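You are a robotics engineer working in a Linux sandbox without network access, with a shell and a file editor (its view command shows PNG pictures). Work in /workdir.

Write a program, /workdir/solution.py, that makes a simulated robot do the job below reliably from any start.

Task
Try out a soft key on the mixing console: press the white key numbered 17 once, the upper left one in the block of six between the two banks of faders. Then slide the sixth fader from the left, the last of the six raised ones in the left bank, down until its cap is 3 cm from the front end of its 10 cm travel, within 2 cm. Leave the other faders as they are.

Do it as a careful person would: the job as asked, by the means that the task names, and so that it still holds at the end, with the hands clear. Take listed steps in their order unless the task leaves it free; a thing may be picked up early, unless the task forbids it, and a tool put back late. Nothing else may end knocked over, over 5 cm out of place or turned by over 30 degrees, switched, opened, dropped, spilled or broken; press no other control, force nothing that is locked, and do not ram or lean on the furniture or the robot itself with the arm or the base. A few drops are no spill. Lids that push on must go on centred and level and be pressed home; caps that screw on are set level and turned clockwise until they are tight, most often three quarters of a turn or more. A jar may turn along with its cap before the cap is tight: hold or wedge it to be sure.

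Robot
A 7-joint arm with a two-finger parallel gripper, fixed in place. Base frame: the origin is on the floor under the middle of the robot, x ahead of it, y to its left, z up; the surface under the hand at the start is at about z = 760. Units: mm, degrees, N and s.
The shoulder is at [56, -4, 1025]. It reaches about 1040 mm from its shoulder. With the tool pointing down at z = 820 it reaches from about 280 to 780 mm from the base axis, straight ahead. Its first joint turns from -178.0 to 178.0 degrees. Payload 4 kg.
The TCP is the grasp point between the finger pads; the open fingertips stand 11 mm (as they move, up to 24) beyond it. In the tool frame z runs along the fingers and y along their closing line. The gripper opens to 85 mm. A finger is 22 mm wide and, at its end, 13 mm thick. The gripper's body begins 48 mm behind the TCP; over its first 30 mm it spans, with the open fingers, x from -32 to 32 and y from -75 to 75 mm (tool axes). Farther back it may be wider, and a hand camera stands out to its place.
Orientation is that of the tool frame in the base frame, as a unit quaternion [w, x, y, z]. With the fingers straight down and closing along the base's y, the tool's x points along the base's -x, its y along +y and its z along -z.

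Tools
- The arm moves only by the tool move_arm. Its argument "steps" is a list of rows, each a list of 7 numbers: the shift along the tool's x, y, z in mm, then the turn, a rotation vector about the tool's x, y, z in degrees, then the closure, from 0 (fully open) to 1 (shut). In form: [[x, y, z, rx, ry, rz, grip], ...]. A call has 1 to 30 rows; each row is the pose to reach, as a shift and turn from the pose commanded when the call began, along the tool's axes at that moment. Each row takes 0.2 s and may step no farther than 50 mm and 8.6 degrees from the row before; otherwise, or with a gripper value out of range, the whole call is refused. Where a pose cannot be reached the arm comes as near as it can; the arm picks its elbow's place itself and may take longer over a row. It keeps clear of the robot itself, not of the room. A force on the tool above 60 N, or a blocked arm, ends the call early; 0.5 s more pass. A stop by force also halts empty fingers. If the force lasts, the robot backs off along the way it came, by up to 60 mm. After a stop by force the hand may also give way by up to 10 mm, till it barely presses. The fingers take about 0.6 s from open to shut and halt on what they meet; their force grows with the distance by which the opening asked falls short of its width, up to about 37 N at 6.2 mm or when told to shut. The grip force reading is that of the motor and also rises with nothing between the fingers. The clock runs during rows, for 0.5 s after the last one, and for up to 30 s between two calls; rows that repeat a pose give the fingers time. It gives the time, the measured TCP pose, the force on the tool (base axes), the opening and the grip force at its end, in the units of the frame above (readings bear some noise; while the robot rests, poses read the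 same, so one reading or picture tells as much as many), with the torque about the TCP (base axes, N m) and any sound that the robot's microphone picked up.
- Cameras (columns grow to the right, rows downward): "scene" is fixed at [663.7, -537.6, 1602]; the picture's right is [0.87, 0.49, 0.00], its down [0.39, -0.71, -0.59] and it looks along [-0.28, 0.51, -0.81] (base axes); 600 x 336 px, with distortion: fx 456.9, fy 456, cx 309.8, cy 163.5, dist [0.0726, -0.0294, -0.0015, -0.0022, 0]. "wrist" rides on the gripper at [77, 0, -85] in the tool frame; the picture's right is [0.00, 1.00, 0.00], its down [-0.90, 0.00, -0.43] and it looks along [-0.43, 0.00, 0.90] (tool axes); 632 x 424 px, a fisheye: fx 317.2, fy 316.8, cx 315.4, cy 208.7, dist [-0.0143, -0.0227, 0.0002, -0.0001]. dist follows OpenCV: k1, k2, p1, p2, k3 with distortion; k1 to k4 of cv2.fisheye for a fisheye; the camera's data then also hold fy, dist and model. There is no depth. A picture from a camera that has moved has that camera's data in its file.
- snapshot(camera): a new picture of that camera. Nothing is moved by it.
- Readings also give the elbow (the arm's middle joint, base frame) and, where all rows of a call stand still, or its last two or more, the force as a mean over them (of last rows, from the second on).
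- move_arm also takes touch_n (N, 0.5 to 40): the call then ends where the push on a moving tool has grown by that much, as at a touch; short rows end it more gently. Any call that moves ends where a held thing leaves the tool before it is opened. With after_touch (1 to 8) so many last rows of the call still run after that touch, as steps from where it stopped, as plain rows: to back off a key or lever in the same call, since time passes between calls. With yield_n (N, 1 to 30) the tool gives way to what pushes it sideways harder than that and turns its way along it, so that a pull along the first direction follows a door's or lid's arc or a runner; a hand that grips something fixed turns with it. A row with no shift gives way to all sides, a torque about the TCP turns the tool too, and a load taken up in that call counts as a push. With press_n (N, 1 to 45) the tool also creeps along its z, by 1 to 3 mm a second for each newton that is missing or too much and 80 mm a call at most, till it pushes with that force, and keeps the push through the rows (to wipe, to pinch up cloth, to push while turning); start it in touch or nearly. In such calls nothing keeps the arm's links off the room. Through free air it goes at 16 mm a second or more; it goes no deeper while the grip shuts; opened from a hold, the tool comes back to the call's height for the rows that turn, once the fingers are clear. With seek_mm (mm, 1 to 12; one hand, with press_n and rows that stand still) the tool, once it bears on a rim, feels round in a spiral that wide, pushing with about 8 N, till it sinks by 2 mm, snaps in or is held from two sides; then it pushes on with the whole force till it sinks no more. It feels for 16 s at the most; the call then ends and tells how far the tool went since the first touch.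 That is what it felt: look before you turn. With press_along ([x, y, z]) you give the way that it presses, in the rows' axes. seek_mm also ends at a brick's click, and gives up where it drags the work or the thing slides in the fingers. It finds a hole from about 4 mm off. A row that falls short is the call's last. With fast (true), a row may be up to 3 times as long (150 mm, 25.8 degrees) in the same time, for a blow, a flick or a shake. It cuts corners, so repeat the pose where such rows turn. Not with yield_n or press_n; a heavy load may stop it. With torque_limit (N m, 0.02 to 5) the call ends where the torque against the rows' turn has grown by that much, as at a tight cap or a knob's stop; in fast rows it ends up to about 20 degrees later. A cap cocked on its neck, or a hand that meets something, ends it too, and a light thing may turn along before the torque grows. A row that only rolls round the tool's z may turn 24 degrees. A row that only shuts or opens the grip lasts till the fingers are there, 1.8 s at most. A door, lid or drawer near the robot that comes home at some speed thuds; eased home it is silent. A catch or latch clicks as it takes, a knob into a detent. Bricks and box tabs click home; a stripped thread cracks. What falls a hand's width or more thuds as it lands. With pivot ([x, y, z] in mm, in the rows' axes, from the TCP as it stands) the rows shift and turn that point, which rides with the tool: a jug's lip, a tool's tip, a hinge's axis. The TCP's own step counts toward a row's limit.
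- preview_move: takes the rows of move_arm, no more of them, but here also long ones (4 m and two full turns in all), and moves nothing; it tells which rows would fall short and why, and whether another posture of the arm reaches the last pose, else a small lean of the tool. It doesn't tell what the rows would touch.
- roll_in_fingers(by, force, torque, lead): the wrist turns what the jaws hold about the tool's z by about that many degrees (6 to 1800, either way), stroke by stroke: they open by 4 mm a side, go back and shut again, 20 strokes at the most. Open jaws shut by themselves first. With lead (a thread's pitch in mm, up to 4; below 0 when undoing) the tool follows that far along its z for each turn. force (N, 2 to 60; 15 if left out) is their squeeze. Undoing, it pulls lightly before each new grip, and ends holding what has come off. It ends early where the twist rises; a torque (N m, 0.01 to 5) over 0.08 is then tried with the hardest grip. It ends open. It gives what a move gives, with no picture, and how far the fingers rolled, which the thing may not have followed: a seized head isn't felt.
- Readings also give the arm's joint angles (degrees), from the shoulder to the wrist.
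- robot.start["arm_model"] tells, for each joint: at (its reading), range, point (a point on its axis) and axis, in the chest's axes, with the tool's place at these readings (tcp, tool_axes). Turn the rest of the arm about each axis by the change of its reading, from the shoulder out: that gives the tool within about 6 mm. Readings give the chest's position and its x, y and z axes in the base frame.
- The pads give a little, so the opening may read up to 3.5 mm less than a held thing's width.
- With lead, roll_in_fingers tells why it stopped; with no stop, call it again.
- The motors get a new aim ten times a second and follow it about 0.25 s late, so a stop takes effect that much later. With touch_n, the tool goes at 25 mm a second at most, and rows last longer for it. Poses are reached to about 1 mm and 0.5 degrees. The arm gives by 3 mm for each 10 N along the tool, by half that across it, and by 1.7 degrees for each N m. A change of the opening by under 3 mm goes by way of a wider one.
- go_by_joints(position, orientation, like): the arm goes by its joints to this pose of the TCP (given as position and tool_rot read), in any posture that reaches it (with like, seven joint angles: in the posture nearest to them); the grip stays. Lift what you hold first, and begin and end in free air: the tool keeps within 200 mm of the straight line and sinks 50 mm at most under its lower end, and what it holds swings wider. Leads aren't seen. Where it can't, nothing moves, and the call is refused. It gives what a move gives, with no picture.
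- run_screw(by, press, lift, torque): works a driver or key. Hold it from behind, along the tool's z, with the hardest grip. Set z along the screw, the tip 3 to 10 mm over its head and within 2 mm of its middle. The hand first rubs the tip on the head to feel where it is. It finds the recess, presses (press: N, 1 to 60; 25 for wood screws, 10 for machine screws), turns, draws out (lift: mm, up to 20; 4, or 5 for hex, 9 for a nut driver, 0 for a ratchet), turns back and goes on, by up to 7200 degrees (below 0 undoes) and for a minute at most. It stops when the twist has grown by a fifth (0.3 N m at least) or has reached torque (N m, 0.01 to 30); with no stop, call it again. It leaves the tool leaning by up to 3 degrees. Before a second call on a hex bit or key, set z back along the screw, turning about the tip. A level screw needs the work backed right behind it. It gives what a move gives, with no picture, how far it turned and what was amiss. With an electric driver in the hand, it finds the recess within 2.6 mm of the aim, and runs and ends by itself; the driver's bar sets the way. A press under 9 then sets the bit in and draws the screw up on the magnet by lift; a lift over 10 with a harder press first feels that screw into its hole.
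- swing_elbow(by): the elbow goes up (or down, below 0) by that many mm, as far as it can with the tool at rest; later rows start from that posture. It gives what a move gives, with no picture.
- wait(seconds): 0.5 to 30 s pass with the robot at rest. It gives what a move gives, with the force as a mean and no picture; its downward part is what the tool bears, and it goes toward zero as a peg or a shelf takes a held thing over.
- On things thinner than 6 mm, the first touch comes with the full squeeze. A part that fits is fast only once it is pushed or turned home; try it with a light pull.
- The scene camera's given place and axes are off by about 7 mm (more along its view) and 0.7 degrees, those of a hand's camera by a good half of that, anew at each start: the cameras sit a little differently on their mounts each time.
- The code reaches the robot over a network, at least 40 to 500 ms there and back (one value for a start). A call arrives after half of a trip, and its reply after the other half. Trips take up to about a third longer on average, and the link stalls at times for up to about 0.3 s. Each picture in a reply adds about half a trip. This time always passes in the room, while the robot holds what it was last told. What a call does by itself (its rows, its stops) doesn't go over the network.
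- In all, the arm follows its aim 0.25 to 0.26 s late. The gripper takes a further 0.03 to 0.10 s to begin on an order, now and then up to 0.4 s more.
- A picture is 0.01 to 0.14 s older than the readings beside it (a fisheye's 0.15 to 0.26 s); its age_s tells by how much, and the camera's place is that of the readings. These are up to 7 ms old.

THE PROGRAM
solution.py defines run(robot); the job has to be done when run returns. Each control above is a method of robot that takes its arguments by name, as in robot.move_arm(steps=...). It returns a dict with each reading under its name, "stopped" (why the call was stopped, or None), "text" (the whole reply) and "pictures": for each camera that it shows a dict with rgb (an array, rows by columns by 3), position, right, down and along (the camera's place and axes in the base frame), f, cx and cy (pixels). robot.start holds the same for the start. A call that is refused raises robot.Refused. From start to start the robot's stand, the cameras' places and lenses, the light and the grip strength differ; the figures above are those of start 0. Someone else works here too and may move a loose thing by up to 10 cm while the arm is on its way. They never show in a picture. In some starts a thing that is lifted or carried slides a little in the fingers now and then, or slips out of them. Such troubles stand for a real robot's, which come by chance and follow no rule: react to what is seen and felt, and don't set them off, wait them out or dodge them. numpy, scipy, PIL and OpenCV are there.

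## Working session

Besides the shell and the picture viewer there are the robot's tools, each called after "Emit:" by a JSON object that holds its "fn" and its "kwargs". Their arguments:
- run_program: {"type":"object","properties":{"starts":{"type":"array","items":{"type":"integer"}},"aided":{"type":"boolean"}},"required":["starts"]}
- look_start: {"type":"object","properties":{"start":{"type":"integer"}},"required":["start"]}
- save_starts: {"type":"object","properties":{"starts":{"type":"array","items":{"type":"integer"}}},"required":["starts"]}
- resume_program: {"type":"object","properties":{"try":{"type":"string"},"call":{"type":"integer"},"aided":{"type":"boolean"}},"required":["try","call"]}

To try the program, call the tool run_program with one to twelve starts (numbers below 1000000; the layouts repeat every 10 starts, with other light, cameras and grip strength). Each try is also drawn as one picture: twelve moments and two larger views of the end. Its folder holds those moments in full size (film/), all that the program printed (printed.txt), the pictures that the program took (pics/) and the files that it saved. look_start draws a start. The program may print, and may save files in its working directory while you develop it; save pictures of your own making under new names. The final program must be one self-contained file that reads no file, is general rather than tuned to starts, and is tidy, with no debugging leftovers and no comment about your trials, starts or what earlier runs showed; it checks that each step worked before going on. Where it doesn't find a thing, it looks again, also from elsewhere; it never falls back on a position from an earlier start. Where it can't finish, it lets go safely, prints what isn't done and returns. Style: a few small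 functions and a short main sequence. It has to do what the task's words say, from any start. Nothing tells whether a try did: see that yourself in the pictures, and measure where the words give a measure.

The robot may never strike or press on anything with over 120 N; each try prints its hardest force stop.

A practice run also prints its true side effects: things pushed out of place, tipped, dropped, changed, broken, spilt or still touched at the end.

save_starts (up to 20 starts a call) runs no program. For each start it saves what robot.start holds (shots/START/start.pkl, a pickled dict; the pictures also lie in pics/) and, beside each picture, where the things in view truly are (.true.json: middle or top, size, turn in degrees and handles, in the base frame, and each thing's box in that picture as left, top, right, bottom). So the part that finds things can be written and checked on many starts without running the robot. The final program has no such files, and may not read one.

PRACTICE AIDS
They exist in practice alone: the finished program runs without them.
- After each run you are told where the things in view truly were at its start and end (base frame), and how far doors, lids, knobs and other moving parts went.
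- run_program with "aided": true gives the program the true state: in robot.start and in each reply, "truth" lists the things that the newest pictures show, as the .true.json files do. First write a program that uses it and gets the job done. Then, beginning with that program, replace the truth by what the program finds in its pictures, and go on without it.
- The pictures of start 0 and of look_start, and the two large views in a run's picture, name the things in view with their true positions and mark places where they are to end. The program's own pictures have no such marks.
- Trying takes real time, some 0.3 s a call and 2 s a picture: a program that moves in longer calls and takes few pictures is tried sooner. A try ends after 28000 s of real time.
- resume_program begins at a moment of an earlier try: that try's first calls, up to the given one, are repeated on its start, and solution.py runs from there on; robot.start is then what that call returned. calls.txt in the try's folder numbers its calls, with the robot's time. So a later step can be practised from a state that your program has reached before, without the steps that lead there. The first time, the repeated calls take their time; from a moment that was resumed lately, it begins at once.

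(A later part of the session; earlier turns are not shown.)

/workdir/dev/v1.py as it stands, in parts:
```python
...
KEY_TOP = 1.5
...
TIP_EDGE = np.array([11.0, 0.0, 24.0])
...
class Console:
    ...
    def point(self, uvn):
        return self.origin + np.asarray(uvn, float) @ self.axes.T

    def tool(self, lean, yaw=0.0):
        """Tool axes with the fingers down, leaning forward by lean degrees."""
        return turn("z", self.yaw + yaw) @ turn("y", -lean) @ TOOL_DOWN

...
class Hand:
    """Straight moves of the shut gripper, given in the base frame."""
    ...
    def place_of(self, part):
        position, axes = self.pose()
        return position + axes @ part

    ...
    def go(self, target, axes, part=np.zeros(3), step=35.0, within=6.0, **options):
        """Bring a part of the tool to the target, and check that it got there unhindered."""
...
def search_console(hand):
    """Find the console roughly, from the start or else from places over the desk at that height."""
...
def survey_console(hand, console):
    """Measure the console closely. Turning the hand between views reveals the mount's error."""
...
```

Emit:
{"fn": "run_program", "kwargs": {"starts": [1], "aided": true}}

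```text
start 1: the program crashed; ended at 63 s after 29 calls; force stops 1, the hardest at 60 N; side effects: soft is still touched; picture: runs/006_start1/film.png
truly, at the start (base frame, mm): soft seventeen key middle [679.0, -112.0, 845.0], slid to -0.0 (shut 0.0, open 2.0); strip six fader middle [636.0, 82.0, 847.0], slid to 70.5 (shut 0.0, open 100.0); strip sixteen fader middle [566.0, -277.0, 842.0], slid to -0.0 (shut 0.0, open 100.0); strip seventeen fader middle [566.0, -303.0, 842.0], slid to -0.0 (shut 0.0, open 100.0); strip fifteen fader middle [566.0, -251.0, 842.0], slid to -0.0 (shut 0.0, open 100.0); strip eighteen fader middle [566.0, -329.0, 842.0], slid to -0.0 (shut 0.0, open 100.0); strip fourteen fader middle [566.0, -224.0, 842.0], slid to -0.0 (shut 0.0, open 100.0); strip nineteen fader middle [566.0, -355.0, 842.0], slid to -0.0 (shut 0.0, open 100.0); strip thirteen fader middle [566.0, -198.0, 842.0], slid to -0.0 (shut 0.0, open 100.0); strip twenty fader middle [566.0, -382.0, 842.0], slid to -0.0 (shut 0.0, open 100.0); strip twenty-one fader middle [566.0, -408.0, 842.0], slid to -0.0 (shut 0.0, open 100.0); right layer d key middle [564.0, -163.0, 836.0], slid to -0.0 (shut 0.0, open 2.0); strip twenty-two fader middle [566.0, -434.0, 842.0], slid to -0.0 (shut 0.0, open 100.0); right layer c key middle [583.0, -163.0, 838.0], slid to -0.0 (shut 0.0, open 2.0); right layer b key middle [602.0, -163.0, 839.0], slid to -0.0 (shut 0.0, open 2.0); right layer a key middle [621.0, -163.0, 840.0], slid to -0.0 (shut 0.0, open 2.0)
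truly, at the end (base frame, mm): soft seventeen key middle [679.0, -112.0, 843.0], slid to 1.2 (shut 0.0, open 2.0); strip six fader middle [636.0, 82.0, 847.0], slid to 70.5 (shut 0.0, open 100.0); soft eighteen key middle [664.0, -112.0, 843.0], slid to -0.0 (shut 0.0, open 2.0); soft nineteen key middle [679.0, -138.0, 845.0], slid to -0.0 (shut 0.0, open 2.0); soft twenty key middle [664.0, -138.0, 843.0], slid to -0.0 (shut 0.0, open 2.0); soft twenty-one key middle [679.0, -164.0, 845.0], slid to -0.0 (shut 0.0, open 2.0); soft twenty-two key middle [664.0, -164.0, 843.0], slid to -0.0 (shut 0.0, open 2.0); strip twelve solo key middle [713.0, -76.0, 849.0], slid to -0.0 (shut 0.0, open 2.0); route key middle [731.0, -138.0, 854.0], slid to -0.0 (shut 0.0, open 2.0); strip twelve select key middle [731.0, -76.0, 854.0], slid to -0.0 (shut 0.0, open 2.0); strip eleven solo key middle [713.0, -49.0, 849.0], slid to -0.0 (shut 0.0, open 2.0); right layer a key middle [621.0, -163.0, 840.0], slid to -0.0 (shut 0.0, open 2.0); strip twelve mute key middle [752.0, -76.0, 859.0], slid to -0.0 (shut 0.0, open 2.0); strip eleven select key middle [731.0, -49.0, 854.0], slid to -0.0 (shut 0.0, open 2.0); strip thirteen solo key middle [713.0, -198.0, 849.0], slid to -0.0 (shut 0.0, open 2.0); equaliser mode key middle [771.0, -113.0, 864.0], slid to -0.0 (shut 0.0, open 2.0)
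truly, parts that move: soft seventeen key slides from 0 (shut) to 2 (open) mm: -0 at the start, -0 to 1.2 on the way, 1.2 at the end; strip six fader slides from 0 (shut) to 100 (open) mm: 70.5 at the start, 70.5 to 70.5 on the way, 70.5 at the end; strip sixteen fader slides from 0 (shut) to 100 (open) mm: -0 at the start, -0 to -0 on the way, -0 at the end; strip seventeen fader slides from 0 (shut) to 100 (open) mm: -0 at the start, -0 to -0 on the way, -0 at the end; strip fifteen fader slides from 0 (shut) to 100 (open) mm: -0 at the start, -0 to -0 on the way, -0 at the end; strip eighteen fader slides from 0 (shut) to 100 (open) mm: -0 at the start, -0 to -0 on the way, -0 at the end; strip fourteen fader slides from 0 (shut) to 100 (open) mm: -0 at the start, -0 to -0 on the way, -0 at the end; strip nineteen fader slides from 0 (shut) to 100 (open) mm: -0 at the start, -0 to -0 on the way, -0 at the end
DEV [ 678.98 -112.8   844.75] 0.28 [-2.16 -1.27  1.01 -0.24  0.03  0.11] 0.11182933546477225
Traceback (most recent call last):
  File "solution.py", line 367, in run
    trial("A",[*np.arange(-1.0, -17.0, -1.0), -4.0, 10.0],touch_n=4.0,after_touch=2)
    ~~~~~^^^^^^^^^^^^^^^^^^^^^^^^^^^^^^^^^^^^^^^^^^^^^^^^^^^^^^^^^^^^^^^^^^^^^^^^^^^
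  File "solution.py", line 358, in trial
    hand.go(spot + (7.0+rng.uniform(-.5,.5)) * up, axes, TIP_EDGE, within=2.5)
    ~~~~~~~^^^^^^^^^^^^^^^^^^^^^^^^^^^^^^^^^^^^^^^^^^^^^^^^^^^^^^^^^^^^^^^^^^^
  File "solution.py", line 103, in go
    raise Unfinished(f"the hand was stopped: {stopped}")
<run_path>.Unfinished: the hand was stopped: stopped in row 3: the force on the tool passed its limit at 60 N (the readings are from after the stop); the commanded pose is now the measured one
```

```bash
cd /workdir; cat runs/006_start1/calls.txt; cat dev/v1.py > solution.py; cat >> solution.py <<'EOF'

def run(robot):
    import re
    hand = Hand(robot)
    console = survey_console(hand, search_console(hand))
    axes, up = console.tool(12.0), console.axes[:, 2]
    spot = console.point((-1.0, 2.0, KEY_TOP))
    hand.go(spot + 25.0 * up, axes, TIP_EDGE)
    rng=np.random.default_rng(1)
    send=hand.send
    def logged(shifts,*a,**kw):
        r=send(shifts,*a,**kw)
        extra=[l for l in r["text"].split("\n") if not re.match(r"(time_s|position|tool_rot|contact_force|mean force|wrist_torque|width|finger_force|joint|elbow|chest)",l)]
        print(r["time_s"],len(shifts),np.round(shifts[-1],1),np.round((hand.place_of(TIP_EDGE)-spot)@console.axes,1),r["contact_force"],extra)
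        return r
    hand.send=logged
    for i in range(12):
        hand.go(spot + (7.0+rng.uniform(-.5,.5)) * up, axes, TIP_EDGE, within=2.5)
        r=hand.send(np.outer([*np.arange(-1.0, -17.0, -1.0), -4.0, 10.0], up),touch_n=4.0,after_touch=2)
EOF
```

```text
1 3.5 s move_arm
2 3.7 s snapshot
3 6.2 s move_arm
4 6.3 s snapshot
5 10.0 s move_arm
6 10.2 s snapshot
7 13.8 s move_arm
8 14.0 s snapshot
9 15.9 s move_arm
10 17.2 s move_arm
11 21.4 s move_arm
12 22.6 s move_arm
13 26.6 s move_arm
14 27.9 s move_arm
15 32.1 s move_arm
16 33.4 s move_arm
17 37.2 s move_arm
18 38.5 s move_arm
19 39.8 s move_arm
20 43.6 s move_arm
21 44.9 s move_arm
22 49.1 s move_arm
23 50.4 s move_arm
24 51.7 s move_arm
25 56.0 s move_arm
26 57.2 s move_arm
27 58.5 s move_arm
28 62.3 s move_arm
29 63.4 s move_arm
```

Emit:
{"fn": "run_program", "kwargs": {"starts": [1], "aided": true}}

```text
start 1: the program crashed; ended at 63 s after 29 calls; force stops 0; side effects: none; picture: runs/007_start1/film.png
truly, at the start (base frame, mm): soft seventeen key middle [679.0, -112.0, 845.0], slid to -0.0 (shut 0.0, open 2.0); strip six fader middle [636.0, 82.0, 847.0], slid to 70.5 (shut 0.0, open 100.0); strip sixteen fader middle [566.0, -277.0, 842.0], slid to -0.0 (shut 0.0, open 100.0); strip seventeen fader middle [566.0, -303.0, 842.0], slid to -0.0 (shut 0.0, open 100.0); strip fifteen fader middle [566.0, -251.0, 842.0], slid to -0.0 (shut 0.0, open 100.0); strip eighteen fader middle [566.0, -329.0, 842.0], slid to -0.0 (shut 0.0, open 100.0); strip fourteen fader middle [566.0, -224.0, 842.0], slid to -0.0 (shut 0.0, open 100.0); strip nineteen fader middle [566.0, -355.0, 842.0], slid to -0.0 (shut 0.0, open 100.0); strip thirteen fader middle [566.0, -198.0, 842.0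], slid to -0.0 (shut 0.0, open 100.0); strip twenty fader middle [566.0, -382.0, 842.0], slid to -0.0 (shut 0.0, open 100.0); strip twenty-one fader middle [566.0, -408.0, 842.0], slid to -0.0 (shut 0.0, open 100.0); right layer d key middle [564.0, -163.0, 836.0], slid to -0.0 (shut 0.0, open 2.0); strip twenty-two fader middle [566.0, -434.0, 842.0], slid to -0.0 (shut 0.0, open 100.0); right layer c key middle [583.0, -163.0, 838.0], slid to -0.0 (shut 0.0, open 2.0); right layer b key middle [602.0, -163.0, 839.0], slid to -0.0 (shut 0.0, open 2.0); right layer a key middle [621.0, -163.0, 840.0], slid to -0.0 (shut 0.0, open 2.0)
truly, at the end (base frame, mm): soft seventeen key middle [679.0, -112.0, 845.0], slid to -0.0 (shut 0.0, open 2.0); strip six fader middle [636.0, 82.0, 847.0], slid to 70.5 (shut 0.0, open 100.0); soft eighteen key middle [664.0, -112.0, 843.0], slid to -0.0 (shut 0.0, open 2.0); soft nineteen key middle [679.0, -138.0, 845.0], slid to -0.0 (shut 0.0, open 2.0); soft twenty key middle [664.0, -138.0, 843.0], slid to -0.0 (shut 0.0, open 2.0); strip twelve solo key middle [713.0, -76.0, 849.0], slid to -0.0 (shut 0.0, open 2.0); route key middle [731.0, -138.0, 854.0], slid to -0.0 (shut 0.0, open 2.0); soft twenty-one key middle [679.0, -164.0, 845.0], slid to -0.0 (shut 0.0, open 2.0); strip twelve select key middle [731.0, -76.0, 854.0], slid to -0.0 (shut 0.0, open 2.0); soft twenty-two key middle [664.0, -164.0, 843.0], slid to -0.0 (shut 0.0, open 2.0); strip eleven solo key middle [713.0, -49.0, 849.0], slid to -0.0 (shut 0.0, open 2.0); strip twelve mute key middle [752.0, -76.0, 859.0], slid to -0.0 (shut 0.0, open 2.0); strip eleven select key middle [731.0, -49.0, 854.0], slid to -0.0 (shut 0.0, open 2.0); equaliser mode key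 middle [771.0, -113.0, 864.0], slid to -0.0 (shut 0.0, open 2.0); right layer a key middle [621.0, -163.0, 840.0], slid to -0.0 (shut 0.0, open 2.0); strip eleven mute key middle [752.0, -49.0, 859.0], slid to -0.0 (shut 0.0, open 2.0)
truly, parts that move: soft seventeen key slides from 0 (shut) to 2 (open) mm: -0 at the start, -0 to -0 on the way, -0 at the end; strip six fader slides from 0 (shut) to 100 (open) mm: 70.5 at the start, 70.5 to 70.5 on the way, 70.5 at the end; strip sixteen fader slides from 0 (shut) to 100 (open) mm: -0 at the start, -0 to -0 on the way, -0 at the end; strip seventeen fader slides from 0 (shut) to 100 (open) mm: -0 at the start, -0 to -0 on the way, -0 at the end; strip fifteen fader slides from 0 (shut) to 100 (open) mm: -0 at the start, -0 to -0 on the way, -0 at the end; strip eighteen fader slides from 0 (shut) to 100 (open) mm: -0 at the start, -0 to -0 on the way, -0 at the end; strip fourteen fader slides from 0 (shut) to 100 (open) mm: -0 at the start, -0 to -0 on the way, -0 at the end; strip nineteen fader slides from 0 (shut) to 100 (open) mm: -0 at the start, -0 to -0 on the way, -0 at the end
, 0.4, 0.1] ['a touch in row 11; it went on from row 17', 'heard: click']
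27.8 3 [  1.7   2.4 -19. ] [ 1.  -1.7  4.7] [0.2, -0.1, 0.7] []
29.1 3 [-1.1  1.5  1.8] [0.5 1.1 7.8] [-0.3, 0.0, -0.3] []
33.5 18 [-0.7 -0.  10. ] [-0.2  1.8 25.1] [0.1, 1.3, -1.0] ['a touch in row 14; it went on from row 17', 'heard: click']
34.8 3 [  1.3  -1.7 -17.6] [-2.  -0.3  7. ] [0.3, 1.8, 0.0] []
38.9 18 [-0.7 -0.  10. ] [-0.2 -1.6 26.1] [0.0, 0.1, 0.2] ['a touch in row 13; it went on from row 17', 'heard: click']
40.2 3 [  1.6   1.5 -19.2] [-0.7  1.2  5.1] [0.2, -0.3, -0.1] []
44.1 18 [-0.7 -0.  10. ] [-0.   2.4 23.4] [0.1, 0.4, 0.1] ['a touch in row 12; it went on from row 17', 'heard: click']
45.4 3 [  1.2  -2.4 -16.5] [ 0.1 -0.5  7.4] [0.0, 0.6, 0.1] []
49.6 18 [-0.7 -0.  10. ] [-0.5  0.2 27. ] [0.1, 0.5, 0.6] ['a touch in row 13; it went on from row 17', 'heard: click']
50.9 3 [  1.8  -0.2 -19.6] [-0.1  0.9  4.7] [0.8, 0.7, -0.1] []
52.2 3 [-0.1 -0.9  2.6] [0.2 0.1 7.5] [0.4, 0.1, 0.1] []
56.3 18 [-0.7 -0.  10. ] [ 1.1 -0.8 25.8] [-0.1, -0.4, -1.0] ['a touch in row 13; it went on from row 17', 'heard: click']
57.6 3 [  0.3   0.6 -19. ] [-0.8 -1.3  3.3] [-0.9, 0.8, 0.5] []
58.8 3 [0.6 1.3 3.6] [ 0.2 -0.2  7.3] [-0.6, -0.3, 0.1] []
62.6 18 [-0.7 -0.  10. ] [ 0.9 -0.4 29.2] [-0.5, -0.2, -0.1] ['a touch in row 11; it went on from row 17', 'heard: click, click']
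Traceback (most recent call last):
  File "solution.py", line 363, in run
    hand.go(spot + (7.0+rng.uniform(-.5,.5)) * up, axes, TIP_EDGE, within=2.5)
    ~~~~~~~^^^^^^^^^^^^^^^^^^^^^^^^^^^^^^^^^^^^^^^^^^^^^^^^^^^^^^^^^^^^^^^^^^^
  File "solution.py", line 101, in go
    stopped = self.send(shares * shift, shares * twist, **options)["stopped"]
              ~~~~~~~~~^^^^^^^^^^^^^^^^^^^^^^^^^^^^^^^^^^^^^^^^^^^
  File "solution.py", line 357, in logged
    r=send(shifts,*a,**kw)
  File "solution.py", line 90, in send
    self.reading = self.robot.move_arm(steps=rows.tolist(), **options)
                   ~~~~~~~~~~~~~~~~~~~^^^^^^^^^^^^^^^^^^^^^^^^^^^^^^^^
Refused: row 1 steps farther than a row can; nothing moved
```

View /workdir/runs/006_start1/film.png

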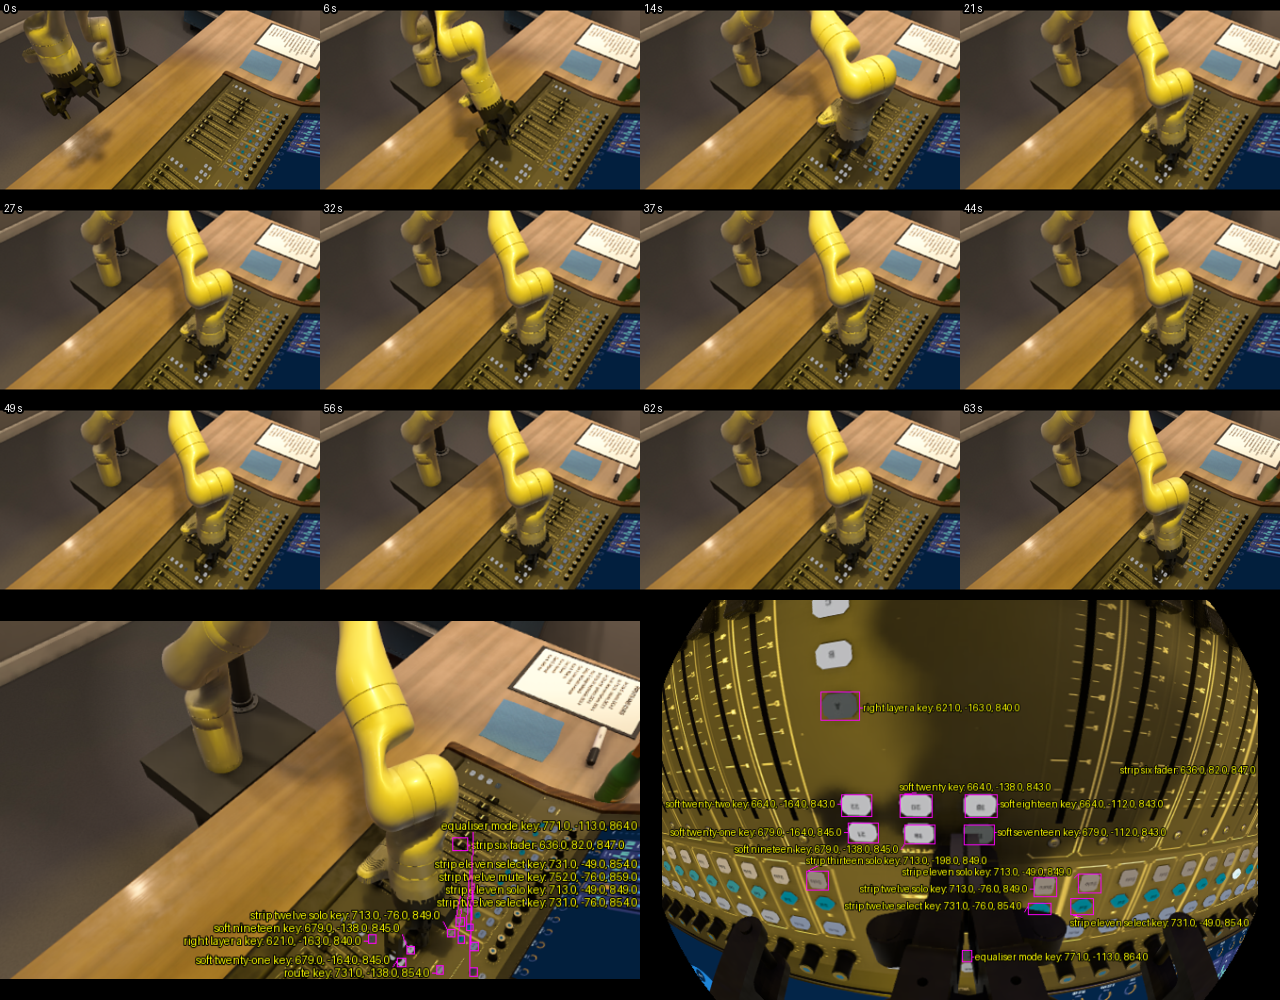

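```bash
cd /workdir; cat dev/v1.py > solution.py; cat >> solution.py <<'EOF'

def run(robot):
    import re
    hand = Hand(robot)
    console = survey_console(hand, search_console(hand))
    axes, up = console.tool(12.0), console.axes[:, 2]
    spot = console.point((-1.0, 2.0, KEY_TOP))
    hand.go(spot + 25.0 * up, axes, TIP_EDGE)
    def rel(): return np.round((hand.place_of(TIP_EDGE)-spot)@console.axes,1)
    def trial(name, heights, n, back=False):
        out=[];P=[]
        for i in range(n):
            hand.go(spot + 8.0 * up, axes, TIP_EDGE, within=3.5, step=6)
            P.append(rel())
            d=spot-hand.place_of(TIP_EDGE)
            r=hand.send(d+np.outer(heights, up))
            s=str(str(r.get("heard")).count("click"))+("!" if r["stopped"] else "")
            if back:
                s+=f"({rel()},{r['mean force'][2]:.0f}N)"
                r=hand.send(np.outer([6,12], up)); s+="+"+str(str(r.get("heard")).count("click"))
            out.append(s)
        print(name," ".join(out), "start sd",np.round(np.std(P,0),1),"mean",np.round(np.mean(P,0),1))
    trial("C2",[4,0,-4.5,-4.5,-4.5],5,back=True)
    trial("C4.5",[4,0,-4.5,-4.5,2,8,14],25)
    trial("C3",[4,0,-3,-3,2,8,14],12)
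    trial("C1.5",[4,0,-1.5,-1.5,2,8,14],12)
    hand.go(spot + 45.0 * up, axes, TIP_EDGE)
EOF
```

```text
(no output)
```

Emit:
{"fn": "run_program", "kwargs": {"starts": [1], "aided": true}}

```text
start 1: the program ran to its end; ended at 210 s after 123 calls; force stops 0; side effects: none; picture: runs/008_start1/film.png
truly, at the start (base frame, mm): soft seventeen key middle [679.0, -112.0, 845.0], slid to -0.0 (shut 0.0, open 2.0); strip six fader middle [636.0, 82.0, 847.0], slid to 70.5 (shut 0.0, open 100.0); strip sixteen fader middle [566.0, -277.0, 842.0], slid to -0.0 (shut 0.0, open 100.0); strip seventeen fader middle [566.0, -303.0, 842.0], slid to -0.0 (shut 0.0, open 100.0); strip fifteen fader middle [566.0, -251.0, 842.0], slid to -0.0 (shut 0.0, open 100.0); strip eighteen fader middle [566.0, -329.0, 842.0], slid to -0.0 (shut 0.0, open 100.0); strip fourteen fader middle [566.0, -224.0, 842.0], slid to -0.0 (shut 0.0, open 100.0); strip nineteen fader middle [566.0, -355.0, 842.0], slid to -0.0 (shut 0.0, open 100.0); strip thirteen fader middle [566.0, -198.0, 842.0], slid to -0.0 (shut 0.0, open 100.0); strip twenty fader middle [566.0, -382.0, 842.0], slid to -0.0 (shut 0.0, open 100.0); strip twenty-one fader middle [566.0, -408.0, 842.0], slid to -0.0 (shut 0.0, open 100.0); right layer d key middle [564.0, -163.0, 836.0], slid to -0.0 (shut 0.0, open 2.0); strip twenty-two fader middle [566.0, -434.0, 842.0], slid to -0.0 (shut 0.0, open 100.0); right layer c key middle [583.0, -163.0, 838.0], slid to -0.0 (shut 0.0, open 2.0); right layer b key middle [602.0, -163.0, 839.0], slid to -0.0 (shut 0.0, open 2.0); right layer a key middle [621.0, -163.0, 840.0], slid to -0.0 (shut 0.0, open 2.0)
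truly, at the end (base frame, mm): soft seventeen key middle [679.0, -112.0, 845.0], slid to -0.0 (shut 0.0, open 2.0); strip six fader middle [636.0, 82.0, 847.0], slid to 70.5 (shut 0.0, open 100.0); soft eighteen key middle [664.0, -112.0, 843.0], slid to -0.0 (shut 0.0, open 2.0); soft nineteen key middle [679.0, -138.0, 845.0], slid to -0.0 (shut 0.0, open 2.0); soft twenty key middle [664.0, -138.0, 843.0], slid to -0.0 (shut 0.0, open 2.0); strip twelve solo key middle [713.0, -76.0, 849.0], slid to -0.0 (shut 0.0, open 2.0); route key middle [731.0, -138.0, 854.0], slid to -0.0 (shut 0.0, open 2.0); strip twelve select key middle [731.0, -76.0, 854.0], slid to -0.0 (shut 0.0, open 2.0); soft twenty-one key middle [679.0, -164.0, 845.0], slid to -0.0 (shut 0.0, open 2.0); soft twenty-two key middle [664.0, -164.0, 843.0], slid to -0.0 (shut 0.0, open 2.0); strip eleven solo key middle [713.0, -49.0, 849.0], slid to -0.0 (shut 0.0, open 2.0); strip twelve mute key middle [752.0, -76.0, 859.0], slid to -0.0 (shut 0.0, open 2.0); strip eleven select key middle [731.0, -49.0, 854.0], slid to -0.0 (shut 0.0, open 2.0); equaliser mode key middle [771.0, -113.0, 864.0], slid to -0.0 (shut 0.0, open 2.0); right layer a key middle [621.0, -163.0, 840.0], slid to -0.0 (shut 0.0, open 2.0); compressor mode key middle [771.0, -138.0, 864.0], slid to -0.0 (shut 0.0, open 2.0)
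truly, parts that move: soft seventeen key slides from 0 (shut) to 2 (open) mm: -0 at the start, -0 to 1.5 on the way, -0 at the end; strip six fader slides from 0 (shut) to 100 (open) mm: 70.5 at the start, 70.5 to 70.5 on the way, 70.5 at the end; strip sixteen fader slides from 0 (shut) to 100 (open) mm: -0 at the start, -0 to -0 on the way, -0 at the end; strip seventeen fader slides from 0 (shut) to 100 (open) mm: -0 at the start, -0 to -0 on the way, -0 at the end; strip fifteen fader slides from 0 (shut) to 100 (open) mm: -0 at the start, -0 to -0 on the way, -0 at the end; strip eighteen fader slides from 0 (shut) to 100 (open) mm: -0 at the start, -0 to -0 on the way, -0 at the end; strip fourteen fader slides from 0 (shut) to 100 (open) mm: -0 at the start, -0 to -0 on the way, -0 at the end; strip nineteen fader slides from 0 (shut) to 100 (open) mm: -0 at the start, -0 to -0 on the way, -0 at the end
DEV [ 678.85 -112.77  844.5 ] 0.27 [-2.03 -1.36  1.09 -0.23  0.02  0.17] 0.10970753429620715
C2 1([ 0.4 -0.6 -1.2],3N)+0 1([-0.9 -0.2 -1.6],5N)+0 1([ 1.   1.1 -1.3],5N)+0 2([-0.1  0.2 -1.4],7N)+0 1([ 0.2 -0.1 -1.4],4N)+0 start sd [0.3 0.2 0.6] mean [ 0.4 -0.5  7.4]
C4.5 1 1 1 1 1 1 1 1 1 1 1 1 1 2 1 1 1 1 1 1 1 1 1 2 1 start sd [0.6 0.8 0.5] mean [0.  0.1 7.7]
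C3 1 2 2 1 1 1 1 2 1 2 2 2 start sd [0.5 0.4 0.6] mean [0.  0.4 7.5]
C1.5 1 0 0 0 0 1 2 1 2 0 2 0 start sd [0.6 0.8 0.5] mean [-0.4  0.2  7.4]
```

```bash
cd /workdir; python3 - <<'EOF'
s=open('solution.py').read()
i=s.index('    trial("C2"')
s=s[:i]+'''    trial("hold7",[2,-3,-7,-7,-7],6,back=True)
    trial("hold9",[0,-9,-9,-9],6,back=True)
    trial("slow7",[4,0,-4,-7,-7,2,14],40)
    trial("mid7",[1,-7,-7,2,14],40)
    trial("fast7",[-7,-7,14],40)
    trial("fast7nohold",[-7,14],20)
    trial("mid9",[0,-9,-9,2,14],40)
    hand.go(spot + 45.0 * up, axes, TIP_EDGE)
'''
open('solution.py','w').write(s)
EOF
```

```text
(no output)
```

Emit:
{"fn": "run_program", "kwargs": {"starts": [1,3], "aided": true}}

```text
start 1: the program ran to its end; ended at 611 s after 406 calls; force stops 8, the hardest at 60 N; side effects: none; picture: runs/009_start1/film.png
truly, at the start (base frame, mm): soft seventeen key middle [679.0, -112.0, 845.0], slid to -0.0 (shut 0.0, open 2.0); strip six fader middle [636.0, 82.0, 847.0], slid to 70.5 (shut 0.0, open 100.0); strip sixteen fader middle [566.0, -277.0, 842.0], slid to -0.0 (shut 0.0, open 100.0); strip seventeen fader middle [566.0, -303.0, 842.0], slid to -0.0 (shut 0.0, open 100.0); strip fifteen fader middle [566.0, -251.0, 842.0], slid to -0.0 (shut 0.0, open 100.0); strip eighteen fader middle [566.0, -329.0, 842.0], slid to -0.0 (shut 0.0, open 100.0); strip fourteen fader middle [566.0, -224.0, 842.0], slid to -0.0 (shut 0.0, open 100.0); strip nineteen fader middle [566.0, -355.0, 842.0], slid to -0.0 (shut 0.0, open 100.0); strip thirteen fader middle [566.0, -198.0, 842.0], slid to -0.0 (shut 0.0, open 100.0); strip twenty fader middle [566.0, -382.0, 842.0], slid to -0.0 (shut 0.0, open 100.0); strip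 twenty-one fader middle [566.0, -408.0, 842.0], slid to -0.0 (shut 0.0, open 100.0); right layer d key middle [564.0, -163.0, 836.0], slid to -0.0 (shut 0.0, open 2.0); strip twenty-two fader middle [566.0, -434.0, 842.0], slid to -0.0 (shut 0.0, open 100.0); right layer c key middle [583.0, -163.0, 838.0], slid to -0.0 (shut 0.0, open 2.0); right layer b key middle [602.0, -163.0, 839.0], slid to -0.0 (shut 0.0, open 2.0); right layer a key middle [621.0, -163.0, 840.0], slid to -0.0 (shut 0.0, open 2.0)
truly, at the end (base frame, mm): soft seventeen key middle [679.0, -112.0, 845.0], slid to -0.0 (shut 0.0, open 2.0); strip six fader middle [636.0, 82.0, 847.0], slid to 70.5 (shut 0.0, open 100.0); soft eighteen key middle [664.0, -112.0, 843.0], slid to -0.0 (shut 0.0, open 2.0); soft nineteen key middle [679.0, -138.0, 845.0], slid to -0.0 (shut 0.0, open 2.0); soft twenty key middle [664.0, -138.0, 843.0], slid to -0.0 (shut 0.0, open 2.0); strip twelve solo key middle [713.0, -76.0, 849.0], slid to -0.0 (shut 0.0, open 2.0); route key middle [731.0, -138.0, 854.0], slid to -0.0 (shut 0.0, open 2.0); strip twelve select key middle [731.0, -76.0, 854.0], slid to -0.0 (shut 0.0, open 2.0); soft twenty-one key middle [679.0, -164.0, 845.0], slid to -0.0 (shut 0.0, open 2.0); soft twenty-two key middle [664.0, -164.0, 843.0], slid to -0.0 (shut 0.0, open 2.0); strip eleven solo key middle [713.0, -49.0, 849.0], slid to -0.0 (shut 0.0, open 2.0); strip twelve mute key middle [752.0, -76.0, 859.0], slid to -0.0 (shut 0.0, open 2.0); strip eleven select key middle [731.0, -49.0, 854.0], slid to -0.0 (shut 0.0, open 2.0); equaliser mode key middle [771.0, -113.0, 864.0], slid to -0.0 (shut 0.0, open 2.0); compressor mode key middle [771.0, -138.0, 864.0], slid to -0.0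 (shut 0.0, open 2.0); right layer a key middle [621.0, -163.0, 840.0], slid to -0.0 (shut 0.0, open 2.0)
truly, parts that move: soft seventeen key slides from 0 (shut) to 2 (open) mm: -0 at the start, -0 to 1.5 on the way, -0 at the end; strip six fader slides from 0 (shut) to 100 (open) mm: 70.5 at the start, 70.5 to 70.5 on the way, 70.5 at the end; strip sixteen fader slides from 0 (shut) to 100 (open) mm: -0 at the start, -0 to -0 on the way, -0 at the end; strip seventeen fader slides from 0 (shut) to 100 (open) mm: -0 at the start, -0 to -0 on the way, -0 at the end; strip fifteen fader slides from 0 (shut) to 100 (open) mm: -0 at the start, -0 to -0 on the way, -0 at the end; strip eighteen fader slides from 0 (shut) to 100 (open) mm: -0 at the start, -0 to -0 on the way, -0 at the end; strip fourteen fader slides from 0 (shut) to 100 (open) mm: -0 at the start, -0 to -0 on the way, -0 at the end; strip nineteen fader slides from 0 (shut) to 100 (open) mm: -0 at the start, -0 to -0 on the way, -0 at the end
DEV [ 679.   -112.81  844.98] 0.29 [-2.14 -1.28  0.74 -0.27  0.03  0.1 ] 0.14479706747544296
hold7 1([-0.6 -0.4 -1.6],7N)+0 1([-1.2 -0.7 -1.8],8N)+0 1([ 1.2  2.  -1.9],6N)+0 2([-0.2 -0.9 -1.9],9N)+0 2([ 0.   0.3 -2. ],8N)+0 1([-0.2 -0.1 -1.9],7N)+0 start sd [0.5 0.7 0.4] mean [ 0.2 -0.6  8. ]
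hold9 1([-0.1  0.1 -2. ],10N)+0 2([ 0.6 -0.4 -2. ],8N)+0 2([-0.2  0.5 -2. ],8N)+0 1([ 0.5  0.6 -2.1],11N)+0 2([-0.6 -1.  -2.1],10N)+0 1([-0.3  0.4 -2. ],11N)+0 start sd [0.5 0.8 0.5] mean [-0.1  0.2  8.7]
slow7 1 1 1 1 1 1 1 1 1 2 1 1 1 1 1 1 1 1 1 1 1 1 1 1 1 1 1 1 1 1 1 1 1 1 1 1 1 2 1 1 start sd [0.6 0.7 0.6] mean [ 0.1 -0.   7.9]
mid7 1 1 2 1 1 1 1 2 2 1 1 1 2 1 1 1 1 1 1 1 1 1 1 1 1 1 1 1 1 2 1 1 1 1 1 1 2 1 1 1 start sd [0.7 0.7 0.6] mean [-0.  -0.2  7.8]
fast7 1 3! 1 2 2! 3 2 1 2 1 2! 1 2! 1 1 2 2 1 1 2 1 1 2! 1 1 3! 1 2 1 1 1 1 2 2 3! 1 1 2 2 2 start sd [0.9 0.8 0.9] mean [ 0.1 -0.   8.4]
fast7nohold 1 1 2 1 1 2 1 1 1 1 2 1 1 1 1 1 1 2! 1 2 start sd [0.4 0.8 0.9] mean [ 0.4 -0.2  8.4]
mid9 1 1 1 1 1 1 1 1 1 1 1 1 1 1 1 2 1 1 2 1 1 1 1 1 1 1 1 1 1 1 1 1 1 1 1 1 1 1 1 1 start sd [0.7 0.6 0.7] mean [ 0.3 -0.1  8.1]

start 3: the program ran to its end; ended at 593 s after 404 calls; force stops 10, the hardest at 60 N; side effects: none; picture: runs/009_start3/film.png
truly, at the start (base frame, mm): soft seventeen key middle [679.0, -212.0, 845.0], slid to -0.0 (shut 0.0, open 2.0); strip six fader middle [636.0, -18.0, 847.0], slid to 70.5 (shut 0.0, open 100.0); strip twelve fader middle [566.0, -176.0, 842.0], slid to -0.0 (shut 0.0, open 100.0); strip eleven fader middle [566.0, -149.0, 842.0], slid to -0.0 (shut 0.0, open 100.0); strip ten fader middle [566.0, -123.0, 842.0], slid to -0.0 (shut 0.0, open 100.0); strip nine fader middle [566.0, -97.0, 842.0], slid to -0.0 (shut 0.0, open 100.0); strip eight fader middle [566.0, -71.0, 842.0], slid to -0.0 (shut 0.0, open 100.0); right layer d key middle [564.0, -263.0, 836.0], slid to -0.0 (shut 0.0, open 2.0); strip thirteen fader middle [566.0, -298.0, 842.0], slid to -0.0 (shut 0.0, open 100.0); right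 layer c key middle [583.0, -263.0, 838.0], slid to -0.0 (shut 0.0, open 2.0); strip seven fader middle [566.0, -45.0, 842.0], slid to -0.0 (shut 0.0, open 100.0); right layer b key middle [602.0, -263.0, 839.0], slid to -0.0 (shut 0.0, open 2.0); strip fourteen fader middle [566.0, -324.0, 842.0], slid to -0.0 (shut 0.0, open 100.0); right layer a key middle [621.0, -263.0, 840.0], slid to -0.0 (shut 0.0, open 2.0); strip fifteen fader middle [566.0, -351.0, 842.0], slid to -0.0 (shut 0.0, open 100.0); soft eighteen key middle [664.0, -212.0, 843.0], slid to -0.0 (shut 0.0, open 2.0)
truly, at the end (base frame, mm): soft seventeen key middle [679.0, -212.0, 845.0], slid to -0.0 (shut 0.0, open 2.0); strip six fader middle [636.0, -18.0, 847.0], slid to 70.5 (shut 0.0, open 100.0); soft eighteen key middle [664.0, -212.0, 843.0], slid to -0.0 (shut 0.0, open 2.0); soft nineteen key middle [679.0, -238.0, 845.0], slid to -0.0 (shut 0.0, open 2.0); soft twenty key middle [664.0, -238.0, 843.0], slid to -0.0 (shut 0.0, open 2.0); strip twelve solo key middle [713.0, -176.0, 849.0], slid to -0.0 (shut 0.0, open 2.0); route key middle [731.0, -238.0, 854.0], slid to -0.0 (shut 0.0, open 2.0); strip twelve select key middle [731.0, -176.0, 854.0], slid to -0.0 (shut 0.0, open 2.0); soft twenty-one key middle [679.0, -264.0, 845.0], slid to -0.0 (shut 0.0, open 2.0); soft twenty-two key middle [664.0, -264.0, 843.0], slid to -0.0 (shut 0.0, open 2.0); strip eleven solo key middle [713.0, -149.0, 849.0], slid to -0.0 (shut 0.0, open 2.0); strip twelve mute key middle [752.0, -176.0, 859.0], slid to -0.0 (shut 0.0, open 2.0); strip eleven select key middle [731.0, -149.0, 854.0], slid to -0.0 (shut 0.0, open 2.0); equaliser mode key middle [771.0, -213.0, 864.0], slid to -0.0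 (shut 0.0, open 2.0); right layer a key middle [621.0, -263.0, 840.0], slid to -0.0 (shut 0.0, open 2.0); strip eleven mute key middle [752.0, -149.0, 859.0], slid to -0.0 (shut 0.0, open 2.0)
truly, parts that move: soft seventeen key slides from 0 (shut) to 2 (open) mm: -0 at the start, -0 to 1.5 on the way, -0 at the end; strip six fader slides from 0 (shut) to 100 (open) mm: 70.5 at the start, 70.5 to 70.5 on the way, 70.5 at the end; strip twelve fader slides from 0 (shut) to 100 (open) mm: -0 at the start, -0 to -0 on the way, -0 at the end; strip eleven fader slides from 0 (shut) to 100 (open) mm: -0 at the start, -0 to -0 on the way, -0 at the end; strip ten fader slides from 0 (shut) to 100 (open) mm: -0 at the start, -0 to -0 on the way, -0 at the end; strip nine fader slides from 0 (shut) to 100 (open) mm: -0 at the start, -0 to -0 on the way, -0 at the end; strip eight fader slides from 0 (shut) to 100 (open) mm: -0 at the start, -0 to -0 on the way, -0 at the end; right layer d key slides from 0 (shut) to 2 (open) mm: -0 at the start, -0 to -0 on the way, -0 at the end
DEV [ 678.15 -210.78  845.38] -0.01 [ 0.56 -1.67 -0.4  -0.12  0.18 -0.03] 0.15096699411357192
hold7 1([ 1.2  0.3 -2.3],6N)+0 1([ 0.1 -0.3 -2.4],6N)+0 1([ 0.7  0.1 -2.4],6N)+0 1([-0.1  0.5 -2.3],7N)+0 1([ 0.5  0.1 -2.2],6N)+0 1([ 0.6  0.7 -2.5],6N)+0 start sd [0.3 0.3 0.6] mean [0.  0.1 8. ]
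hold9 1([-0.  -0.1 -2.2],7N)+1 1([ 0.4 -0.3 -2.4],10N)+0 1([ 0.4  0.3 -2.3],8N)+0 1([ 0.2  0.5 -2.5],9N)+0 1([-0.1  0.2 -2.5],8N)+0 1([ 0.4 -0.2 -2.5],9N)+0 start sd [0.4 0.5 0.6] mean [ 0.1 -0.1  7.7]
slow7 1 1 1 1 1 1 1 1 1 1 1 1 1 1 1 1 1 1 1 1 1 1 1 1 1 1 1 1 1 1 1 1 1 1 1 1 1 1 1 1 start sd [0.6 0.6 0.5] mean [ 0.2 -0.1  8.2]
mid7 1 1 1 1 1 2 1 1 1 1 1 1 1 1 1 1 1 1 1 1 1 1 1 1 1 1 1 1 1 1 1 1 1 1 1 1 1 2 1 1 start sd [0.5 0.5 0.5] mean [ 0.2 -0.2  8.3]
fast7 1 2 1 1 1 1 2 1 1 1 2 1 1 1 1 1 1 1 1 1 1 2! 2 2 2 1 1 1 1 1 1 1 2! 1 2! 2! 1 2! 1 3! start sd [0.4 0.4 0.7] mean [ 0.3 -0.1  8.4]
fast7nohold 1 1 3! 1 1 1 1 1 1 1 1 1 1 1 1 1 2! 2! 1 2! start sd [0.4 0.5 0.6] mean [0.6 0.1 8.3]
mid9 1 1 1 1 1 1 1 1 1 1 1 1 1 1 1 1 1 2 1 1 1 1 1 1 1 1 1 1 1 1 1 1 1 1 1 1 1 1 1 1 start sd [0.5 0.6 0.6] mean [-0.1 -0.1  8.3]
```

```bash
cd /workdir; cat dev/v1.py > solution.py; cat >> solution.py <<'EOF'

def run(robot):
    hand = Hand(robot)
    console = survey_console(hand, search_console(hand))
    up = console.axes[:, 2]
    spot = console.point((-1.0, 2.0, KEY_TOP))
    def trial(name, down, rise, n, lean=12.0, **kw):
        axes=console.tool(lean)
        hand.go(spot + 25.0 * up, axes, TIP_EDGE)
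        a=[];b=[];F=[]
        hand.go(spot + 5.0 * up, axes, TIP_EDGE, within=3.5, step=4)
        for i in range(n):
            hand.go(spot + 5.0 * up, axes, TIP_EDGE, within=3.5, step=4)
            d=spot+5*up-hand.place_of(TIP_EDGE)
            r=hand.send(d+np.outer(down, up),**kw)
            a.append(str(r.get("heard")).count("click")); F.append(r["contact_force"][2])
            r=hand.send(np.outer(rise, up)); b.append(str(r.get("heard")).count("click"))
        print(name,"down","".join(map(str,a)),"up","".join(map(str,b)),"F",np.round([np.mean(F),np.max(F)],1))
    ramp=lambda s,d=13: -np.arange(s,d+s-.01,s)
    trial("5mm/s",ramp(1),np.arange(1,14),30)
    trial("10mm/s",ramp(2),np.arange(2,15,2),40)
    trial("15mm/s",ramp(3),np.arange(3,16,3),40)
    trial("press6",np.zeros(8),np.arange(4,17,4),40,press_n=6.0)
    trial("flat15",ramp(3),np.arange(3,16,3),40,lean=5.0)
    hand.go(spot + 45.0 * up, console.tool(12.), TIP_EDGE)
EOF
```

```text
(no output)
```

Emit:
{"fn": "run_program", "kwargs": {"starts": [1,2], "aided": true}}

```text
start 1: the program ran to its end; ended at 1070 s after 589 calls; force stops 0; side effects: none; picture: runs/010_start1/film.png
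truly, at the start (base frame, mm): soft seventeen key middle [679.0, -112.0, 845.0], slid to -0.0 (shut 0.0, open 2.0); strip six fader middle [636.0, 82.0, 847.0], slid to 70.5 (shut 0.0, open 100.0); strip sixteen fader middle [566.0, -277.0, 842.0], slid to -0.0 (shut 0.0, open 100.0); strip seventeen fader middle [566.0, -303.0, 842.0], slid to -0.0 (shut 0.0, open 100.0); strip fifteen fader middle [566.0, -251.0, 842.0], slid to -0.0 (shut 0.0, open 100.0); strip eighteen fader middle [566.0, -329.0, 842.0], slid to -0.0 (shut 0.0, open 100.0); strip fourteen fader middle [566.0, -224.0, 842.0], slid to -0.0 (shut 0.0, open 100.0); strip nineteen fader middle [566.0, -355.0, 842.0], slid to -0.0 (shut 0.0, open 100.0); strip thirteen fader middle [566.0, -198.0, 842.0], slid to -0.0 (shut 0.0, open 100.0); strip twenty fader middle [566.0, -382.0, 842.0], slid to -0.0 (shut 0.0, open 100.0); strip twenty-one fader middle [566.0, -408.0, 842.0], slid to -0.0 (shut 0.0, open 100.0); right layer d key middle [564.0, -163.0, 836.0], slid to -0.0 (shut 0.0, open 2.0); strip twenty-two fader middle [566.0, -434.0, 842.0], slid to -0.0 (shut 0.0, open 100.0); right layer c key middle [583.0, -163.0, 838.0], slid to -0.0 (shut 0.0, open 2.0); right layer b key middle [602.0, -163.0, 839.0], slid to -0.0 (shut 0.0, open 2.0); right layer a key middle [621.0, -163.0, 840.0], slid to -0.0 (shut 0.0, open 2.0)
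truly, at the end (base frame, mm): soft seventeen key middle [679.0, -112.0, 845.0], slid to -0.0 (shut 0.0, open 2.0); strip six fader middle [636.0, 82.0, 847.0], slid to 70.5 (shut 0.0, open 100.0); soft eighteen key middle [664.0, -112.0, 843.0], slid to -0.0 (shut 0.0, open 2.0); soft nineteen key middle [679.0, -138.0, 845.0], slid to -0.0 (shut 0.0, open 2.0); soft twenty key middle [664.0, -138.0, 843.0], slid to -0.0 (shut 0.0, open 2.0); strip twelve solo key middle [713.0, -76.0, 849.0], slid to -0.0 (shut 0.0, open 2.0); route key middle [731.0, -138.0, 854.0], slid to -0.0 (shut 0.0, open 2.0); strip twelve select key middle [731.0, -76.0, 854.0], slid to -0.0 (shut 0.0, open 2.0); soft twenty-one key middle [679.0, -164.0, 845.0], slid to -0.0 (shut 0.0, open 2.0); soft twenty-two key middle [664.0, -164.0, 843.0], slid to -0.0 (shut 0.0, open 2.0); strip eleven solo key middle [713.0, -49.0, 849.0], slid to -0.0 (shut 0.0, open 2.0); strip twelve mute key middle [752.0, -76.0, 859.0], slid to -0.0 (shut 0.0, open 2.0); strip eleven select key middle [731.0, -49.0, 854.0], slid to -0.0 (shut 0.0, open 2.0); equaliser mode key middle [771.0, -113.0, 864.0], slid to -0.0 (shut 0.0, open 2.0); compressor mode key middle [771.0, -138.0, 864.0], slid to -0.0 (shut 0.0, open 2.0); right layer a key middle [621.0, -163.0, 840.0], slid to -0.0 (shut 0.0, open 2.0)
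truly, parts that move: soft seventeen key slides from 0 (shut) to 2 (open) mm: -0 at the start, -0 to 1.5 on the way, -0 at the end; strip six fader slides from 0 (shut) to 100 (open) mm: 70.5 at the start, 70.5 to 70.5 on the way, 70.5 at the end; strip sixteen fader slides from 0 (shut) to 100 (open) mm: -0 at the start, -0 to -0 on the way, -0 at the end; strip seventeen fader slides from 0 (shut) to 100 (open) mm: -0 at the start, -0 to -0 on the way, -0 at the end; strip fifteen fader slides from 0 (shut) to 100 (open) mm: -0 at the start, -0 to -0 on the way, -0 at the end; strip eighteen fader slides from 0 (shut) to 100 (open) mm: -0 at the start, -0 to -0 on the way, -0 at the end; strip fourteen fader slides from 0 (shut) to 100 (open) mm: -0 at the start, -0 to -0 on the way, -0 at the end; strip nineteen fader slides from 0 (shut) to 100 (open) mm: -0 at the start, -0 to -0 on the way, -0 at the end
DEV [ 678.9 -112.9  844.7] 0.18 [-2.1  -1.1   0.97 -0.16  0.01  0.24] 0.13770652519170298
5mm/s down 113221111112112121111111121111 up 001121100100011010010111000101 F [ 9.6 11.5]
10mm/s down 1111211211311111111111111111111111111111 up 1001101001100100010200000111010012010101 F [10.3 12.9]
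15mm/s down 1111111111111101112111111111111111111111 up 1000000110010000001010100000100000000000 F [11.5 14.2]
press6 down 1212211212111111111112211111111111121221 up 0000000000100100000000000000000000000000 F [5.6 7. ]
flat15 down 1111111141211111111111141111211111113131 up 0000022002004200000210003130440120000030 F [12.1 16.3]

start 2: the program ran to its end; ended at 1076 s after 587 calls; force stops 0; side effects: none; picture: runs/010_start2/film.png
truly, at the start (base frame, mm): soft seventeen key middle [679.0, -162.0, 845.0], slid to -0.0 (shut 0.0, open 2.0); strip six fader middle [636.0, 32.0, 847.0], slid to 70.5 (shut 0.0, open 100.0); strip eleven fader middle [566.0, -99.0, 842.0], slid to -0.0 (shut 0.0, open 100.0); strip ten fader middle [566.0, -73.0, 842.0], slid to -0.0 (shut 0.0, open 100.0); strip twelve fader middle [566.0, -126.0, 842.0], slid to -0.0 (shut 0.0, open 100.0); strip nine fader middle [566.0, -47.0, 842.0], slid to -0.0 (shut 0.0, open 100.0); strip eight fader middle [566.0, -21.0, 842.0], slid to -0.0 (shut 0.0, open 100.0); strip seven fader middle [566.0, 5.0, 842.0], slid to -0.0 (shut 0.0, open 100.0); right layer d key middle [564.0, -213.0, 836.0], slid to -0.0 (shut 0.0, open 2.0); strip thirteen fader middle [566.0, -248.0, 842.0], slid to -0.0 (shut 0.0, open 100.0); right layer c key middle [583.0, -213.0, 838.0], slid to -0.0 (shut 0.0, open 2.0); right layer b key middle [602.0, -213.0, 839.0], slid to -0.0 (shut 0.0, open 2.0); strip fourteen fader middle [566.0, -274.0, 842.0], slid to -0.0 (shut 0.0, open 100.0); right layer a key middle [621.0, -213.0, 840.0], slid to -0.0 (shut 0.0, open 2.0); strip fifteen fader middle [566.0, -301.0, 842.0], slid to -0.0 (shut 0.0, open 100.0); soft eighteen key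 middle [664.0, -162.0, 843.0], slid to -0.0 (shut 0.0, open 2.0)
truly, at the end (base frame, mm): soft seventeen key middle [679.0, -162.0, 845.0], slid to -0.0 (shut 0.0, open 2.0); strip six fader middle [636.0, 32.0, 847.0], slid to 70.5 (shut 0.0, open 100.0); soft eighteen key middle [664.0, -162.0, 843.0], slid to -0.0 (shut 0.0, open 2.0); soft nineteen key middle [679.0, -188.0, 845.0], slid to -0.0 (shut 0.0, open 2.0); soft twenty key middle [664.0, -188.0, 843.0], slid to -0.0 (shut 0.0, open 2.0); strip twelve solo key middle [713.0, -126.0, 849.0], slid to -0.0 (shut 0.0, open 2.0); route key middle [731.0, -188.0, 854.0], slid to -0.0 (shut 0.0, open 2.0); strip twelve select key middle [731.0, -126.0, 854.0], slid to -0.0 (shut 0.0, open 2.0); soft twenty-one key middle [679.0, -214.0, 845.0], slid to -0.0 (shut 0.0, open 2.0); soft twenty-two key middle [664.0, -214.0, 843.0], slid to -0.0 (shut 0.0, open 2.0); strip eleven solo key middle [713.0, -99.0, 849.0], slid to -0.0 (shut 0.0, open 2.0); strip twelve mute key middle [752.0, -126.0, 859.0], slid to -0.0 (shut 0.0, open 2.0); strip eleven select key middle [731.0, -99.0, 854.0], slid to -0.0 (shut 0.0, open 2.0); compressor mode key middle [771.0, -188.0, 864.0], slid to -0.0 (shut 0.0, open 2.0); strip eleven mute key middle [752.0, -99.0, 859.0], slid to -0.0 (shut 0.0, open 2.0); right layer a key middle [621.0, -213.0, 840.0], slid to -0.0 (shut 0.0, open 2.0)
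truly, parts that move: soft seventeen key slides from 0 (shut) to 2 (open) mm: -0 at the start, -0 to 1.5 on the way, -0 at the end; strip six fader slides from 0 (shut) to 100 (open) mm: 70.5 at the start, 70.5 to 70.5 on the way, 70.5 at the end; strip eleven fader slides from 0 (shut) to 100 (open) mm: -0 at the start, -0 to -0 on the way, -0 at the end; strip ten fader slides from 0 (shut) to 100 (open) mm: -0 at the start, -0 to -0 on the way, -0 at the end; strip twelve fader slides from 0 (shut) to 100 (open) mm: -0 at the start, -0 to -0 on the way, -0 at the end; strip nine fader slides from 0 (shut) to 100 (open) mm: -0 at the start, -0 to -0 on the way, -0 at the end; strip eight fader slides from 0 (shut) to 100 (open) mm: -0 at the start, -0 to -0 on the way, -0 at the end; strip seven fader slides from 0 (shut) to 100 (open) mm: -0 at the start, -0 to -0 on the way, -0 at the end
DEV [ 680.06 -162.02  845.11] -0.31 [-5.17  3.08 -2.33 -0.41 -0.3  -0.26] 0.11637355396940974
5mm/s down 111111111111111111111111111111 up 000000010000000000000000000200 F [ 8.8 11. ]
10mm/s down 1111111111111111111111111111111111111111 up 0000100000000000000000000000000000000000 F [10.2 11.6]
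15mm/s down 1111111111111111111111111111111111111111 up 0000000000000000000000100000000000000000 F [11.  13.4]
press6 down 1111112112111111211111111111111111111111 up 0000000000000000000000000000000000000000 F [5.6 6.8]
flat15 down 1111111111111111111111111111311111111111 up 0000000000000000000000000000100100300000 F [11.4 12.7]
```

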